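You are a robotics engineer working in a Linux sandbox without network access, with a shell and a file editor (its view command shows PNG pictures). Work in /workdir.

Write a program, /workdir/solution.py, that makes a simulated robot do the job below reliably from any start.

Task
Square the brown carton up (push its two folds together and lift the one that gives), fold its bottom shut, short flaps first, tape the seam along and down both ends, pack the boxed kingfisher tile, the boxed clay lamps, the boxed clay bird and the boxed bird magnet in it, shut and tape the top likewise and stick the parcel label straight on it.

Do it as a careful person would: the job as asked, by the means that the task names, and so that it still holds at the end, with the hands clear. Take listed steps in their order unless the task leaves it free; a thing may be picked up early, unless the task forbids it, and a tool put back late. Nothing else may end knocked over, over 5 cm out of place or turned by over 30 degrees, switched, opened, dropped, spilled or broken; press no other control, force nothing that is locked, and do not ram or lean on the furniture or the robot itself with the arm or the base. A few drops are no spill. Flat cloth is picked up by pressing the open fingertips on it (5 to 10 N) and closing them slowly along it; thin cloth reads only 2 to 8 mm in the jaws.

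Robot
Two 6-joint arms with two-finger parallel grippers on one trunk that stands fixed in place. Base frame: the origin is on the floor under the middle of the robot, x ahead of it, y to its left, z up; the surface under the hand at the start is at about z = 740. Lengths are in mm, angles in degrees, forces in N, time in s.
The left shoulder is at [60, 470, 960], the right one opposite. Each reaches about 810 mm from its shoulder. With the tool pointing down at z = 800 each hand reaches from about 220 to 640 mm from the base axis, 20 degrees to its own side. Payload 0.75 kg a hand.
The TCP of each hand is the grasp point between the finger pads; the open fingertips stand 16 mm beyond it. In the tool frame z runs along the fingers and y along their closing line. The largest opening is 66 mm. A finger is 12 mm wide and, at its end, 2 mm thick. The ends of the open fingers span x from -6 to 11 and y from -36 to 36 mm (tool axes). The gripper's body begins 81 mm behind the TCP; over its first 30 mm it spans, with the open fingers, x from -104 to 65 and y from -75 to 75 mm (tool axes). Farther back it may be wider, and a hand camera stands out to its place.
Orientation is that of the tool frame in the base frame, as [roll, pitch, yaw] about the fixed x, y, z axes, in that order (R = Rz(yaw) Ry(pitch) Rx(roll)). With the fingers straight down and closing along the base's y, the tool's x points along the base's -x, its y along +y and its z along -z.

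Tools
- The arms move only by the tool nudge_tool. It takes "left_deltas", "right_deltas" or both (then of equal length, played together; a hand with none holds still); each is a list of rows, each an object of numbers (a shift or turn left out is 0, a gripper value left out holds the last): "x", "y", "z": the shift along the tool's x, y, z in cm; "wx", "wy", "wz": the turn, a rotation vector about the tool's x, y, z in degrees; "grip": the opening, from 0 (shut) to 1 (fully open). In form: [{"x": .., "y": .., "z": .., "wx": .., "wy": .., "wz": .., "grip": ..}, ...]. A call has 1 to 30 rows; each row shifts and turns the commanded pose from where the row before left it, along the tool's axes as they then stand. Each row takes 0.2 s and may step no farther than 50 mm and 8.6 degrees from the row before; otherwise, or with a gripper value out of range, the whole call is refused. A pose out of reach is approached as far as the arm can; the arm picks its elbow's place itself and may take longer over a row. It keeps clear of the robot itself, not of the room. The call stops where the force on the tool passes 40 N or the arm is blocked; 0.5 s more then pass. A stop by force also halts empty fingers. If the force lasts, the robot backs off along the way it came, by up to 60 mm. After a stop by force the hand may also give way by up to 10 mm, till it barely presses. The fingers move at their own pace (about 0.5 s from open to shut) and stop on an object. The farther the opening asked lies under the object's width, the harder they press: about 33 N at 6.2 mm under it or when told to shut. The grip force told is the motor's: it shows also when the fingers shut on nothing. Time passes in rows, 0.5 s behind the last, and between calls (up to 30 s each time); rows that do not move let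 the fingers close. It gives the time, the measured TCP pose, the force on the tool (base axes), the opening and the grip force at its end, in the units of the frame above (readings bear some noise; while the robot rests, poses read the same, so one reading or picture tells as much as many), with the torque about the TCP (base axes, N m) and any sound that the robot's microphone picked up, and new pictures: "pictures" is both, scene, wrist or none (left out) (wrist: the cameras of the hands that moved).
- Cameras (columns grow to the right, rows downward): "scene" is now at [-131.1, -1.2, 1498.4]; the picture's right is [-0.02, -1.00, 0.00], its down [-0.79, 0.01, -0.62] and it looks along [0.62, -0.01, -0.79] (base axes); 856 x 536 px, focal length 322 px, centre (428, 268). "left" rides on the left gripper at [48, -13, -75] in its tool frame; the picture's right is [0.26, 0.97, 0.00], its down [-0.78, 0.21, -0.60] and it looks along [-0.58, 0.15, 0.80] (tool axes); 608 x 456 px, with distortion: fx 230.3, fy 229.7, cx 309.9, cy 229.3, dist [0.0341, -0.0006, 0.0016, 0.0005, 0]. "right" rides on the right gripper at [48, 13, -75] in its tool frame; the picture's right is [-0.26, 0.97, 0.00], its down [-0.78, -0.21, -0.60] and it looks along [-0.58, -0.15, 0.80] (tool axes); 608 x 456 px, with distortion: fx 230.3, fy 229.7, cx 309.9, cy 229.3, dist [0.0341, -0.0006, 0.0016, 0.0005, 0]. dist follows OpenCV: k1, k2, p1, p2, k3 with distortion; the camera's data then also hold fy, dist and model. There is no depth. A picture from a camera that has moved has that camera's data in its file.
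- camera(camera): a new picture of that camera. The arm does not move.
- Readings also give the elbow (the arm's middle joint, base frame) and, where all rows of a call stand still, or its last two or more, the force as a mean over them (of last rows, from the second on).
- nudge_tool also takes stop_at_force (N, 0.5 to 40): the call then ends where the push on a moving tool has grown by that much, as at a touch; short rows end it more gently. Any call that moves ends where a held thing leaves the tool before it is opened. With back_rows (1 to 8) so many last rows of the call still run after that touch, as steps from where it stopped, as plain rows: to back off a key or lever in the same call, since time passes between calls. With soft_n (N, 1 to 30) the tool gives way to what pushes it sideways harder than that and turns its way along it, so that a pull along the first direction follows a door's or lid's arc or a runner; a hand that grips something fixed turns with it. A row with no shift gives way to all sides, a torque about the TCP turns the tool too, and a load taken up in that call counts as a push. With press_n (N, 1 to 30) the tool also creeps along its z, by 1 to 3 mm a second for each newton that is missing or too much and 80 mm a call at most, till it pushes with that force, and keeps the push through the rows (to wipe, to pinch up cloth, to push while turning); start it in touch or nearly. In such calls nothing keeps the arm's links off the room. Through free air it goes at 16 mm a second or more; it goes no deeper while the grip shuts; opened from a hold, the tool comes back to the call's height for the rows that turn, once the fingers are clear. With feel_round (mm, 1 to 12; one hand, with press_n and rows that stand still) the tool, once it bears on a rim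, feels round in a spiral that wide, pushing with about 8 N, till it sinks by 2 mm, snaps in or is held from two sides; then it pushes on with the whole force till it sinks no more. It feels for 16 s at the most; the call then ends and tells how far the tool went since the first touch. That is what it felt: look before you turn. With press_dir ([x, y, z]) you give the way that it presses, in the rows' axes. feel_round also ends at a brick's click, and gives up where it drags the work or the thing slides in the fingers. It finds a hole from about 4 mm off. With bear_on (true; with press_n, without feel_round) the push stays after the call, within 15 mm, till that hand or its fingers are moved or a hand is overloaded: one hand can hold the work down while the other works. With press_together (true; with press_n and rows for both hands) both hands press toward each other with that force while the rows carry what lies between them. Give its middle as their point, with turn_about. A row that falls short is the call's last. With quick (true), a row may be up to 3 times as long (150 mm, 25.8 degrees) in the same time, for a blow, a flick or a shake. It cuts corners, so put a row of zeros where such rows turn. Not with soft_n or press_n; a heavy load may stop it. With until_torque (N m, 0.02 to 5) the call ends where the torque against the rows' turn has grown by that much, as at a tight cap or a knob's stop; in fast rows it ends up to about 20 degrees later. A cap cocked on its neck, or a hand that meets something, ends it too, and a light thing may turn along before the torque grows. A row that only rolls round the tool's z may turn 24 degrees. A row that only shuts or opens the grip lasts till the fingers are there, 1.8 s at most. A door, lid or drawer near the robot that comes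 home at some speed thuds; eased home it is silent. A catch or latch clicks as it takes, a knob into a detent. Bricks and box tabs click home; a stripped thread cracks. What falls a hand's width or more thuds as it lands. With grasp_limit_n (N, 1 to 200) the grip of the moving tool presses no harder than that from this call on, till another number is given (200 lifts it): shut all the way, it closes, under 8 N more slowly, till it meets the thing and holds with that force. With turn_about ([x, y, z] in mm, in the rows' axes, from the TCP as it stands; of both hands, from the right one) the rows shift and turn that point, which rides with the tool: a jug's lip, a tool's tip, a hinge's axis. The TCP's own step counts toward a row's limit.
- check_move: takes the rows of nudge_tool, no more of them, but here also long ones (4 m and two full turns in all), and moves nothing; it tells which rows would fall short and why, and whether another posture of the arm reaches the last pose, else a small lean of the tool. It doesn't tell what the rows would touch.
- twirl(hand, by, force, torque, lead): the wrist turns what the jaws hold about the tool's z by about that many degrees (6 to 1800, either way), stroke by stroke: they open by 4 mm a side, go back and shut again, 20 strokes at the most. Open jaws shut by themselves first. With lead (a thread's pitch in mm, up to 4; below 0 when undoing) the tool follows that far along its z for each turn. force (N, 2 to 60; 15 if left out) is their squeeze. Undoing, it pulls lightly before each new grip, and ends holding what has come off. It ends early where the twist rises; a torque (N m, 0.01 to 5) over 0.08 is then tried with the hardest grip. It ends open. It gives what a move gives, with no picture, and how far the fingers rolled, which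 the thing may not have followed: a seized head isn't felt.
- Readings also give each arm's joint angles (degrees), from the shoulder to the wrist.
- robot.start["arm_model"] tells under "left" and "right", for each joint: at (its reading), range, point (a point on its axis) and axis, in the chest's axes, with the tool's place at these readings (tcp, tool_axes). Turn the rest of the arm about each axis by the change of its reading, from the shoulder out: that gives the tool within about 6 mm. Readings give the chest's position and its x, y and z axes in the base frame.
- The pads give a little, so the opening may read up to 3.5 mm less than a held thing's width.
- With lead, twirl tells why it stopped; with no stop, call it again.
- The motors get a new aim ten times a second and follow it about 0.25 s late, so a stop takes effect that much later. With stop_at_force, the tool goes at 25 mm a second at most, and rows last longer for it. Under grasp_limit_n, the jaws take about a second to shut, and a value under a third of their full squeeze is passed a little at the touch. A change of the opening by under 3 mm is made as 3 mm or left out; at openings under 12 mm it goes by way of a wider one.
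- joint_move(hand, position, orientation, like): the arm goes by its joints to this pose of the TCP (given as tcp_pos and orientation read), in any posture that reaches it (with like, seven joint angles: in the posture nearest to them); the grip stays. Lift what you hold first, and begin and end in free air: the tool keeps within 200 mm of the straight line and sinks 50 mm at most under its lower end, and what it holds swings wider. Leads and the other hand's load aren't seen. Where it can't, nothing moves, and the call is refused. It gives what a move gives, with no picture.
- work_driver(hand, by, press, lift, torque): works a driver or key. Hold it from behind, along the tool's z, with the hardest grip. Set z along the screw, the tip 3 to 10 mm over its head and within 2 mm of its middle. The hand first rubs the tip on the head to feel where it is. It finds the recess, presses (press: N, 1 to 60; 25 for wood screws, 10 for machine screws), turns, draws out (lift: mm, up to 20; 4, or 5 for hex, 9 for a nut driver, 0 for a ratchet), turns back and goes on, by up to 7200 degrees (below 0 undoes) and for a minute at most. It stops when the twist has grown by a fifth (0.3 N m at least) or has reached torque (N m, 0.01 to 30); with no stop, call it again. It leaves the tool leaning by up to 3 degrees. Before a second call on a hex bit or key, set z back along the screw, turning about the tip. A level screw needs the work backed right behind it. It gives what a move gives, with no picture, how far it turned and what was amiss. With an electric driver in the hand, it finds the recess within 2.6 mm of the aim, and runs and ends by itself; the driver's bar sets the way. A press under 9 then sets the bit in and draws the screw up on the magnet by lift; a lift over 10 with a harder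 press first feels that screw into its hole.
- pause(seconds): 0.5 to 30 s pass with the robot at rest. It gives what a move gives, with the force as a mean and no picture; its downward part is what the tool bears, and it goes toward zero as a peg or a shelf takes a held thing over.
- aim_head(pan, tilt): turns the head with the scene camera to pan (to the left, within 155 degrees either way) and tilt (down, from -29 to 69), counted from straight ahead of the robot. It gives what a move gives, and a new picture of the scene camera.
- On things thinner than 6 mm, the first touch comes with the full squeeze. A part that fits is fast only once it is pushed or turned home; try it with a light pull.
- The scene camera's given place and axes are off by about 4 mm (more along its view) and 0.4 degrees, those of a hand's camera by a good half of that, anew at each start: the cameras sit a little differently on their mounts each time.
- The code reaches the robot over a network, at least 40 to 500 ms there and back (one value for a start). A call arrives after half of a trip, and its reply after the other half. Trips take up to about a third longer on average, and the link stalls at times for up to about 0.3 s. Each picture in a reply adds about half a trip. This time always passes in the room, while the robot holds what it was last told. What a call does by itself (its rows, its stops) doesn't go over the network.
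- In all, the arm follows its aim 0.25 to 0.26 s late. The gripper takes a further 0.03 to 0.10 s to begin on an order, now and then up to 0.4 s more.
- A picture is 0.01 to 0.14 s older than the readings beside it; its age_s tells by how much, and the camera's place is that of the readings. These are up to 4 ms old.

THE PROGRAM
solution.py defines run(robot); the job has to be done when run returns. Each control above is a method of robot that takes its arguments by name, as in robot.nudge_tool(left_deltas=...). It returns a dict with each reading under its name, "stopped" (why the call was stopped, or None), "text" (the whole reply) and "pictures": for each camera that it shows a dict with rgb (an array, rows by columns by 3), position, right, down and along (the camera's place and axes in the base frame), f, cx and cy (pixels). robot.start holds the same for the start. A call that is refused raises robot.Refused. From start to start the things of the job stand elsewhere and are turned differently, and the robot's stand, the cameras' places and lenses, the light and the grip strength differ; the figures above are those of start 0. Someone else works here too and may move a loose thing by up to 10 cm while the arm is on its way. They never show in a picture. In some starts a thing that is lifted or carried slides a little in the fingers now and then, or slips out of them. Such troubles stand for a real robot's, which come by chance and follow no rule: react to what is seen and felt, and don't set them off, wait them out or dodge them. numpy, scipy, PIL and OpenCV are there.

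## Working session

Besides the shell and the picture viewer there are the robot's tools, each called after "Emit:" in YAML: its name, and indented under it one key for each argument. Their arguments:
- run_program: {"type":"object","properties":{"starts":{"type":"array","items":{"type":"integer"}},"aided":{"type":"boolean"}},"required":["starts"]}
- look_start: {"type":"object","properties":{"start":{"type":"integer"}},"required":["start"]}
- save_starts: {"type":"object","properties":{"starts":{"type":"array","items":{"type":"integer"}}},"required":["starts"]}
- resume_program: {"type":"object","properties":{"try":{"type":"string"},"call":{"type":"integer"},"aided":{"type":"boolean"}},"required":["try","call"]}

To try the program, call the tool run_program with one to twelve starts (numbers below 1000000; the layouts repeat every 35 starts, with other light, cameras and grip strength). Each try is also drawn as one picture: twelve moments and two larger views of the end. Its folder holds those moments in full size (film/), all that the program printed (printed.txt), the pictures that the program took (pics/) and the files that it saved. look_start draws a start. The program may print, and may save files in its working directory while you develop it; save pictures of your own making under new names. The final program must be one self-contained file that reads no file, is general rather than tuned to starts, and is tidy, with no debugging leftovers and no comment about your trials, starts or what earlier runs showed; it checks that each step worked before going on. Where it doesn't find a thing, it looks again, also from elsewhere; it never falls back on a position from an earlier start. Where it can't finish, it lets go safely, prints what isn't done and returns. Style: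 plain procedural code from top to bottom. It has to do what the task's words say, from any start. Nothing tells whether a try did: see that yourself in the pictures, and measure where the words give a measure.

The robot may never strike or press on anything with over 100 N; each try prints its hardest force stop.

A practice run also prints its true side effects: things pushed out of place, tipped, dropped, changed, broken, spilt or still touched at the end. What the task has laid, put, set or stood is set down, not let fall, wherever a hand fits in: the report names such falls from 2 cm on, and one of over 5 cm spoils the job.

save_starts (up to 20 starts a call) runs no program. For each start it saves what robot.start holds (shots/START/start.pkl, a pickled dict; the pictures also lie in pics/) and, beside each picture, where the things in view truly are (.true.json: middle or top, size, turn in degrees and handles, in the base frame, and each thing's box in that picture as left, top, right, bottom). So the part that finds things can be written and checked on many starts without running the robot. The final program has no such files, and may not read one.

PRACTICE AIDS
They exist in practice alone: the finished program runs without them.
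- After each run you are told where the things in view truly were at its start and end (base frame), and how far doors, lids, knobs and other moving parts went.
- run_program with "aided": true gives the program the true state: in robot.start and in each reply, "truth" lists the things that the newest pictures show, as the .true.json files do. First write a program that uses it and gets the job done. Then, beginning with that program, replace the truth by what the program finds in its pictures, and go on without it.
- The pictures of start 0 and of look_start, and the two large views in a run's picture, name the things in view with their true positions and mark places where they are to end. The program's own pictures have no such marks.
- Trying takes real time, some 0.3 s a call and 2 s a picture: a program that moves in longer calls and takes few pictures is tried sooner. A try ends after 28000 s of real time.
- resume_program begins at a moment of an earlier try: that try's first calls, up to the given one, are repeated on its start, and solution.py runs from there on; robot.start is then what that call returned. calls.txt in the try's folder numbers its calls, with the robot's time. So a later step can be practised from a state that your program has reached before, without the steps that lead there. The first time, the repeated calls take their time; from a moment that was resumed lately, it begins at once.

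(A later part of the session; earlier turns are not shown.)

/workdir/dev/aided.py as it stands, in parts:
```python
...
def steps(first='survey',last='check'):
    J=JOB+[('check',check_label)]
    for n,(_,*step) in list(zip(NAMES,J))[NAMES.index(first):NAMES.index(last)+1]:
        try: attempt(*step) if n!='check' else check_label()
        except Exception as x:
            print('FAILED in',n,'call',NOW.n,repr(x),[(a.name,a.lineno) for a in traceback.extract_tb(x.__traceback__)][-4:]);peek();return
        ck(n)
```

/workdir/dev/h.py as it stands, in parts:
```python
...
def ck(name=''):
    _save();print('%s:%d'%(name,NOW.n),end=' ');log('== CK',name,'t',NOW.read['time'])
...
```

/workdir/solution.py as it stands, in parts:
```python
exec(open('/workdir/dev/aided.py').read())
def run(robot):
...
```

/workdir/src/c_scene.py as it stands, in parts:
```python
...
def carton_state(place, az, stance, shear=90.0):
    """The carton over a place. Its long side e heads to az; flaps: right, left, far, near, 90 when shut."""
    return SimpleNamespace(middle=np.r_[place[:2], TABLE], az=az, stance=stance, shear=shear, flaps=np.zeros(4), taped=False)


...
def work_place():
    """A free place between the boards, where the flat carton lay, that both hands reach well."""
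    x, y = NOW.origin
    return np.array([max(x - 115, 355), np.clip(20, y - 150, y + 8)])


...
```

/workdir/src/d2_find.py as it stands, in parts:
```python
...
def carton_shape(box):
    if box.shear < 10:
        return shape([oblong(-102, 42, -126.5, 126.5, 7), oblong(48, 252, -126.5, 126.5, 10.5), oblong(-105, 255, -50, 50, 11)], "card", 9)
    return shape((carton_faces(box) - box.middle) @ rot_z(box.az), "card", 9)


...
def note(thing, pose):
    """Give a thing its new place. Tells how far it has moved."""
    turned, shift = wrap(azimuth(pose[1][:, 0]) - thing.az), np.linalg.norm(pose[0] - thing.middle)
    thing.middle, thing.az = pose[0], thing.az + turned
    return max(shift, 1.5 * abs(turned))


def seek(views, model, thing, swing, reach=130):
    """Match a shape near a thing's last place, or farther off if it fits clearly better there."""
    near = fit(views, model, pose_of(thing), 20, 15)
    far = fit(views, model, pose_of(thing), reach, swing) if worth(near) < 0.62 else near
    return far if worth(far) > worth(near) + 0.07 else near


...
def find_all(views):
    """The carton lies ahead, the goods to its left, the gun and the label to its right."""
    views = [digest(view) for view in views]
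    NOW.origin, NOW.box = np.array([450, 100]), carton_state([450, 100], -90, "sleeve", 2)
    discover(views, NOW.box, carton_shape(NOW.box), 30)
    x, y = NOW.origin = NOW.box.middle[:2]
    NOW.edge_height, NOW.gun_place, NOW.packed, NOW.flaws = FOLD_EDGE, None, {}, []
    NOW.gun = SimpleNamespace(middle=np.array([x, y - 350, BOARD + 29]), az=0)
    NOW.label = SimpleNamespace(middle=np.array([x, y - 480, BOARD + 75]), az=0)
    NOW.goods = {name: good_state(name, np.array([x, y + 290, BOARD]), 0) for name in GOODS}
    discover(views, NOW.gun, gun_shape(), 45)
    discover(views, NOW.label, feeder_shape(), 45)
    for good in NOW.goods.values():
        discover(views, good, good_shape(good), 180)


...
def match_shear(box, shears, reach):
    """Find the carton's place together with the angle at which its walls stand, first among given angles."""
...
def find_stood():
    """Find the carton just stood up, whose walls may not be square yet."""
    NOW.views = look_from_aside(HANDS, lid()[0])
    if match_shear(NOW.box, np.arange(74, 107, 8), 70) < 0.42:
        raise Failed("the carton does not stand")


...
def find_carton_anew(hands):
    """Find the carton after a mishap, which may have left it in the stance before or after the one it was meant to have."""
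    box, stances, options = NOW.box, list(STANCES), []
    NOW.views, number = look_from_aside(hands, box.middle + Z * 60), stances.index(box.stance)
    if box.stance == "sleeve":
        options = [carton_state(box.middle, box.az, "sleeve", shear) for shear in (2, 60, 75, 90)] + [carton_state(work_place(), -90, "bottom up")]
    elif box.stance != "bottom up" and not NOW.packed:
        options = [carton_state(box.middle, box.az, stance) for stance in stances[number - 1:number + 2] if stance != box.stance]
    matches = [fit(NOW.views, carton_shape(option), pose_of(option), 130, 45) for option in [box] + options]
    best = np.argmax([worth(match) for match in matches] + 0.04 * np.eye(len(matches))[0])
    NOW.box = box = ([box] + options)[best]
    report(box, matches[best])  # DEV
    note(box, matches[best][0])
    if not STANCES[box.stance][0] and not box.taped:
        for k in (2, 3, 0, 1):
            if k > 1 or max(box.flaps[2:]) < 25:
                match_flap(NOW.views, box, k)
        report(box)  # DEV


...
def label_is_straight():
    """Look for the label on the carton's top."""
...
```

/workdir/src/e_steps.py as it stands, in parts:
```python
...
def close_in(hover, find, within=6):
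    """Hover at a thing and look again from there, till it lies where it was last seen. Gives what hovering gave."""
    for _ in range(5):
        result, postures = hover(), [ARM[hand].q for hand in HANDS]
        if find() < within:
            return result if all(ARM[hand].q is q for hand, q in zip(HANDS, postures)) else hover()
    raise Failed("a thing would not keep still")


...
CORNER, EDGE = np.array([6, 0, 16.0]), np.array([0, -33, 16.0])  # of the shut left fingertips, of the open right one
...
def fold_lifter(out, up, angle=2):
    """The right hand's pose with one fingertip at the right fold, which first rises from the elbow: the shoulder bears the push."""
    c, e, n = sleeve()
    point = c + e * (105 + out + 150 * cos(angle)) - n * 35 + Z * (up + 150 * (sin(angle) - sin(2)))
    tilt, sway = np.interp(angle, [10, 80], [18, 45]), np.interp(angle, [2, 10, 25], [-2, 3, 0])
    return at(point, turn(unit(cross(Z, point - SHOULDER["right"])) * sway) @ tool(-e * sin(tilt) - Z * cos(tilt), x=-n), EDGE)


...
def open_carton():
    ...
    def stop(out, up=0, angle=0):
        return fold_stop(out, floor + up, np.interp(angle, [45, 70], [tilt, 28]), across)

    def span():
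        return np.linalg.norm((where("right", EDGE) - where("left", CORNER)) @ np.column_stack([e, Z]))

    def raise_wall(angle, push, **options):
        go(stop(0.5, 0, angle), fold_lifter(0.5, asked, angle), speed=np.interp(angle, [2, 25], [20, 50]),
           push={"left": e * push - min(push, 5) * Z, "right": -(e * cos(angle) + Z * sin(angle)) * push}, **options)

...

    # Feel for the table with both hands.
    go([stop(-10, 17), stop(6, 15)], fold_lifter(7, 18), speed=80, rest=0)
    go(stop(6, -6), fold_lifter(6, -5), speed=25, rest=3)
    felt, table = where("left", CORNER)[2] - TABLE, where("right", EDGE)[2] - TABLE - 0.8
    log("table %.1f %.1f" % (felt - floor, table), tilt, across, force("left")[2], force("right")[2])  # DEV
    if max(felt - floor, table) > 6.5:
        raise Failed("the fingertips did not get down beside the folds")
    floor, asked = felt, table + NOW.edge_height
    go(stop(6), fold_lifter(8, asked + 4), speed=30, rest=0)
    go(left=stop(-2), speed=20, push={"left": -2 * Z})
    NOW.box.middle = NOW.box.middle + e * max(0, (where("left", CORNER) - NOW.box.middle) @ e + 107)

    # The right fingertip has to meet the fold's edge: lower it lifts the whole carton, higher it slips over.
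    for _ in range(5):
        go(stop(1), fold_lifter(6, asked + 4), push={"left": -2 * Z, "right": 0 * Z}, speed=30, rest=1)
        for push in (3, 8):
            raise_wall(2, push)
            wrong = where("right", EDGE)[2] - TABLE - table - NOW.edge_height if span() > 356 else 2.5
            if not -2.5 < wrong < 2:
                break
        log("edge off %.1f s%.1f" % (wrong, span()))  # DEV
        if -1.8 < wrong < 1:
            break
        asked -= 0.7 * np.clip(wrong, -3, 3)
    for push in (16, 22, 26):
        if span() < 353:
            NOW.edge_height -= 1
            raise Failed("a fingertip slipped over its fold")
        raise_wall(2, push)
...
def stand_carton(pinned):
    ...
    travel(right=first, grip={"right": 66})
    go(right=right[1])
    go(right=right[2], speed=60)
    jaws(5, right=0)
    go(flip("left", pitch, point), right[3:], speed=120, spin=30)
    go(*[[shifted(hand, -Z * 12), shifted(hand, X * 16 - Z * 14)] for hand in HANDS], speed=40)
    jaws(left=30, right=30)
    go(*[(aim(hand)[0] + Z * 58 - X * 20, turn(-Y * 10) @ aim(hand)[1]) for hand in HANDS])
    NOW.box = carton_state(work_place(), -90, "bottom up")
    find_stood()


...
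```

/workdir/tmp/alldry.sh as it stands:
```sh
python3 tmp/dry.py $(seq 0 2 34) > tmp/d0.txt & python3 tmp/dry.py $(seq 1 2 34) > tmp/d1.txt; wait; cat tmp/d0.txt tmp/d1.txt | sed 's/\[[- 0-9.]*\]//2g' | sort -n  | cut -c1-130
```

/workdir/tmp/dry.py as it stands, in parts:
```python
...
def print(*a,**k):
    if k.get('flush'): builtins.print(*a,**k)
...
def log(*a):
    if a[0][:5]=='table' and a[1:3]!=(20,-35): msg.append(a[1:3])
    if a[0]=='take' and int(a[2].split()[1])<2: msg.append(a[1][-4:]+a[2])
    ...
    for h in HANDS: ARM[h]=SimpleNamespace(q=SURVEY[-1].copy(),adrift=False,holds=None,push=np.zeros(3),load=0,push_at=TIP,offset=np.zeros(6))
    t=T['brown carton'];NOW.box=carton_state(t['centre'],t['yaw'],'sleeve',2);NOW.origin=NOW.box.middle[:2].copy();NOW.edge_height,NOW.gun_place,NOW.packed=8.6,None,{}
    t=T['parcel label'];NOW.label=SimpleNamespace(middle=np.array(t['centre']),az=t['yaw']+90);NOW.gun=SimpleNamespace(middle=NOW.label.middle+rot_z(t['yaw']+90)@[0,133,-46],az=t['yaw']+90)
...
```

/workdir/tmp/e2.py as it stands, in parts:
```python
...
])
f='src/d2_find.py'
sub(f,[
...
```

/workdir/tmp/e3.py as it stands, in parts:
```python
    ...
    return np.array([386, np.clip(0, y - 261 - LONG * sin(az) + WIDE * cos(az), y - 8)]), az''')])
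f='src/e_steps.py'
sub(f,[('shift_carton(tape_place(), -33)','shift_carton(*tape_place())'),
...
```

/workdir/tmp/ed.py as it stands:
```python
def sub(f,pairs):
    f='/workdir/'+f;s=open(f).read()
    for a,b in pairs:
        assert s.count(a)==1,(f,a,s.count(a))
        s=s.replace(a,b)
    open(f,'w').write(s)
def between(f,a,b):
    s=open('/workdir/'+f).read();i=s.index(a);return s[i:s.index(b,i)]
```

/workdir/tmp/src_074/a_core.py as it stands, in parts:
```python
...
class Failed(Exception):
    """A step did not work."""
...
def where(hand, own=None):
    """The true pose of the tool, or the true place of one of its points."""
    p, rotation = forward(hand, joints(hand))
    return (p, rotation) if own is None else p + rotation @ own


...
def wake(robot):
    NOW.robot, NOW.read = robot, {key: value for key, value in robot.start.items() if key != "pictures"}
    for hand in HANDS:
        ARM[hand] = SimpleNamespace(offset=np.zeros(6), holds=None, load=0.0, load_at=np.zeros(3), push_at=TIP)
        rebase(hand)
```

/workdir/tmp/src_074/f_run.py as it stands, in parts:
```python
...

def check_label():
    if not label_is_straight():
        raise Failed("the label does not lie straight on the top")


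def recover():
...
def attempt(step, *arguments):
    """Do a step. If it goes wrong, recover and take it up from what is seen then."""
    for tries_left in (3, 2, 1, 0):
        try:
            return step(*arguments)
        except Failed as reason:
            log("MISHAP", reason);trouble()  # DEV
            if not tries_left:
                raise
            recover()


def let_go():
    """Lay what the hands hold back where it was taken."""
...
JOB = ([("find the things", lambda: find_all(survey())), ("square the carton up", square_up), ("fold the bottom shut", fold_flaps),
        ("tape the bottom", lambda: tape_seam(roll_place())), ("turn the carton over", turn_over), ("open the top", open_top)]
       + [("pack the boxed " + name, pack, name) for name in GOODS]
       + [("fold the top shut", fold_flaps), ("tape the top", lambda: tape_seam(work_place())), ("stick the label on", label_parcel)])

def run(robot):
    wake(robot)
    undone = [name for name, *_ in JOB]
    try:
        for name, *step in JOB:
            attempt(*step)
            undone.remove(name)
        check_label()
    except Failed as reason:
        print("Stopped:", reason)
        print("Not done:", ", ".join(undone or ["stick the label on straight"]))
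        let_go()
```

```bash
cd /workdir; cat > tmp/e1.py <<'E'
exec(open('/workdir/tmp/ed.py').read())
sub('src/e_steps.py',[
('''    floor, asked = felt, table + NOW.edge_height
''','''    NOW.edge_height = asked = NOW.edge_height or table + FOLD_EDGE
    floor = felt
'''),
(between('src/e_steps.py','    for _ in range(5):\n        go(stop(1), fold_lifter','        log("edge off'),'''    for _ in range(7):
        go(stop(1), fold_lifter(6, asked + 4), push={"left": -2 * Z, "right": 0 * Z}, speed=30, rest=1)
        for push in (3, 8):
            raise_wall(2, push)
            height, slipped = where("right", EDGE)[2] - TABLE - 0.8, span() < 356
            if slipped:
                NOW.edge_height = np.clip(height - 4, table + 4, NOW.edge_height)
            wrong = 3 if slipped else height + 0.8 - NOW.edge_height
            if not -2.5 < wrong < 2:
                break
'''),
('    NOW.box = carton_state(work_place(), -90, "bottom up")\n    find_stood()','    NOW.box = carton_state(work_place() + [40, 0], -88, "bottom up", 86)\n    find_stood()'),
])
sub('src/e_steps.py',[('''height, slipped = where("right", EDGE)[2] - TABLE - 0.8, span() < 356''','''height, slipped = where("right", EDGE)[2] - TABLE, span() < 356'''),
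('np.clip(height - 4, table + 4, NOW.edge_height)','min(max(height - 4, table + 5), NOW.edge_height)'),('height + 0.8 - NOW.edge_height','height - NOW.edge_height')])
sub('src/d2_find.py',[('= FOLD_EDGE, None, {}, []','= None, None, {}, []'),
('''    if match_shear(NOW.box, np.arange(74, 107, 8), 70) < 0.42:''','''    note(NOW.box, seek(NOW.views, carton_shape(NOW.box), NOW.box, 45, 160)[0])
    if match_shear(NOW.box, np.arange(78, 99, 5), 12) < 0.42:'''),
('''        for k in (2, 3, 0, 1):''','''        if box.stance == "bottom up" and max(box.flaps) < 25:
            match_shear(box, np.arange(78, 99, 5), 12)
        for k in (2, 3, 0, 1):''')])
sub('tmp/dry.py',[('=8.6,None,{}','=None,None,{}')])
sub('src/f_run.py',[('''        check_label()
    except Failed as reason:
        print("Stopped:", reason)
        print("Not done:", ", ".join(undone or ["stick the label on straight"]))
        let_go()''','''    except Failed as reason:
        print("Stopped:", reason)
        let_go()
    if NOW.flaws + undone:
        print("Not done:", ", ".join(NOW.flaws + undone))'''),
('''def check_label():
    if not label_is_straight():
        raise Failed("the label does not lie straight on the top")
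''','''def check_label():
    if not label_is_straight():
        NOW.flaws.append("stick the label on straight")
'''),
('("stick the label on", label_parcel)])','("stick the label on", label_parcel),\n          ("look the label over", check_label)])'),
('''    wake(robot)
    undone = [name for name, *_ in JOB]''','''    wake(robot)
    NOW.flaws, undone = [], [name for name, *_ in JOB]'''),
])
sub('src/d2_find.py',[('NOW.packed, NOW.flaws = None, None, {}, []','NOW.packed = None, None, {}')])
sub('dev/aided.py',[("    J=JOB+[('check',check_label)]\n","    J=JOB;NOW.flaws=[]\n"),("attempt(*step) if n!='check' else check_label()","attempt(*step)"),("        ck(n)","        ck(n)\n    print('FLAWS' if NOW.flaws else 'ALL OK',NOW.flaws)")])
E
python3 tmp/e1.py; sed -n '/def open_carton/,/def flap_grip/p' src/e_steps.py | sed -n 12,50p; TURN=1 sh tmp/alldry.sh | grep -v "label:r=5$" | grep -E "FAIL|tape|G11.[6-9]"
```

```text
    tilt, across = close_in(hover_at_folds, find_flat)
    ARM["left"].push_at, ARM["right"].push_at = CORNER, EDGE
    (_, e, _), floor = sleeve(), 12 * sin(tilt)

    # Feel for the table with both hands.
    go([stop(-10, 17), stop(6, 15)], fold_lifter(7, 18), speed=80, rest=0)
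    go(stop(6, -6), fold_lifter(6, -5), speed=25, rest=3)
    felt, table = where("left", CORNER)[2] - TABLE, where("right", EDGE)[2] - TABLE - 0.8
    log("table %.1f %.1f" % (felt - floor, table), tilt, across, force("left")[2], force("right")[2])  # DEV
    if max(felt - floor, table) > 6.5:
        raise Failed("the fingertips did not get down beside the folds")
    NOW.edge_height = asked = NOW.edge_height or table + FOLD_EDGE
    floor = felt
    go(stop(6), fold_lifter(8, asked + 4), speed=30, rest=0)
    go(left=stop(-2), speed=20, push={"left": -2 * Z})
    NOW.box.middle = NOW.box.middle + e * max(0, (where("left", CORNER) - NOW.box.middle) @ e + 107)

    # The right fingertip has to meet the fold's edge: lower it lifts the whole carton, higher it slips over.
    for _ in range(7):
        go(stop(1), fold_lifter(6, asked + 4), push={"left": -2 * Z, "right": 0 * Z}, speed=30, rest=1)
        for push in (3, 8):
            raise_wall(2, push)
            height, slipped = where("right", EDGE)[2] - TABLE, span() < 356
            if slipped:
                NOW.edge_height = min(max(height - 4, table + 5), NOW.edge_height)
            wrong = 3 if slipped else height - NOW.edge_height
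            if not -2.5 < wrong < 2:
                break
        log("edge off %.1f s%.1f" % (wrong, span()))  # DEV
        if -1.8 < wrong < 1:
            break
        asked -= 0.7 * np.clip(wrong, -3, 3)
    for push in (16, 22, 26):
        if span() < 353:
            NOW.edge_height -= 1
            raise Failed("a fingertip slipped over its fold")
        raise_wall(2, push)
        if (force("right") - force("left")) @ e > 52:
10 [418. 206.] G11.8 [(20, 40)] tapeT:r=7
30 [466. 204.] G11.8  stand:r=6
```

```bash
cd /workdir; ls; wc -l src/*.py; cat solution.py; cat dev/aided.py
```

```text
dev
pics
runs
shots
solution.py
src
start0
state
tmp
   486 src/a_core.py
   168 src/b_camera.py
   121 src/c_scene.py
   133 src/d1_match.py
   356 src/d2_find.py
   839 src/e_steps.py
   107 src/f_run.py
  2210 total
exec(open('/workdir/dev/aided.py').read())
def run(robot):
    begin(robot,('074_start75',152));find_held_gun()
    lay_tape();return_gun();find_carton();shift_carton(roll_place(),-90);print(is_taped())
exec(open('/workdir/dev/h.py').read());exec(open('/workdir/dev/rep.py').read())
import traceback
NAMES='survey stand foldB tapeB roll splay pack0 pack1 pack2 pack3 foldT tapeT label check'.split()
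def steps(first='survey',last='check'):
    J=JOB;NOW.flaws=[]
    for n,(_,*step) in list(zip(NAMES,J))[NAMES.index(first):NAMES.index(last)+1]:
        try: attempt(*step)
        except Exception as x:
            print('FAILED in',n,'call',NOW.n,repr(x),[(a.name,a.lineno) for a in traceback.extract_tb(x.__traceback__)][-4:]);peek();return
        ck(n)
    print('FLAWS' if NOW.flaws else 'ALL OK',NOW.flaws)
```

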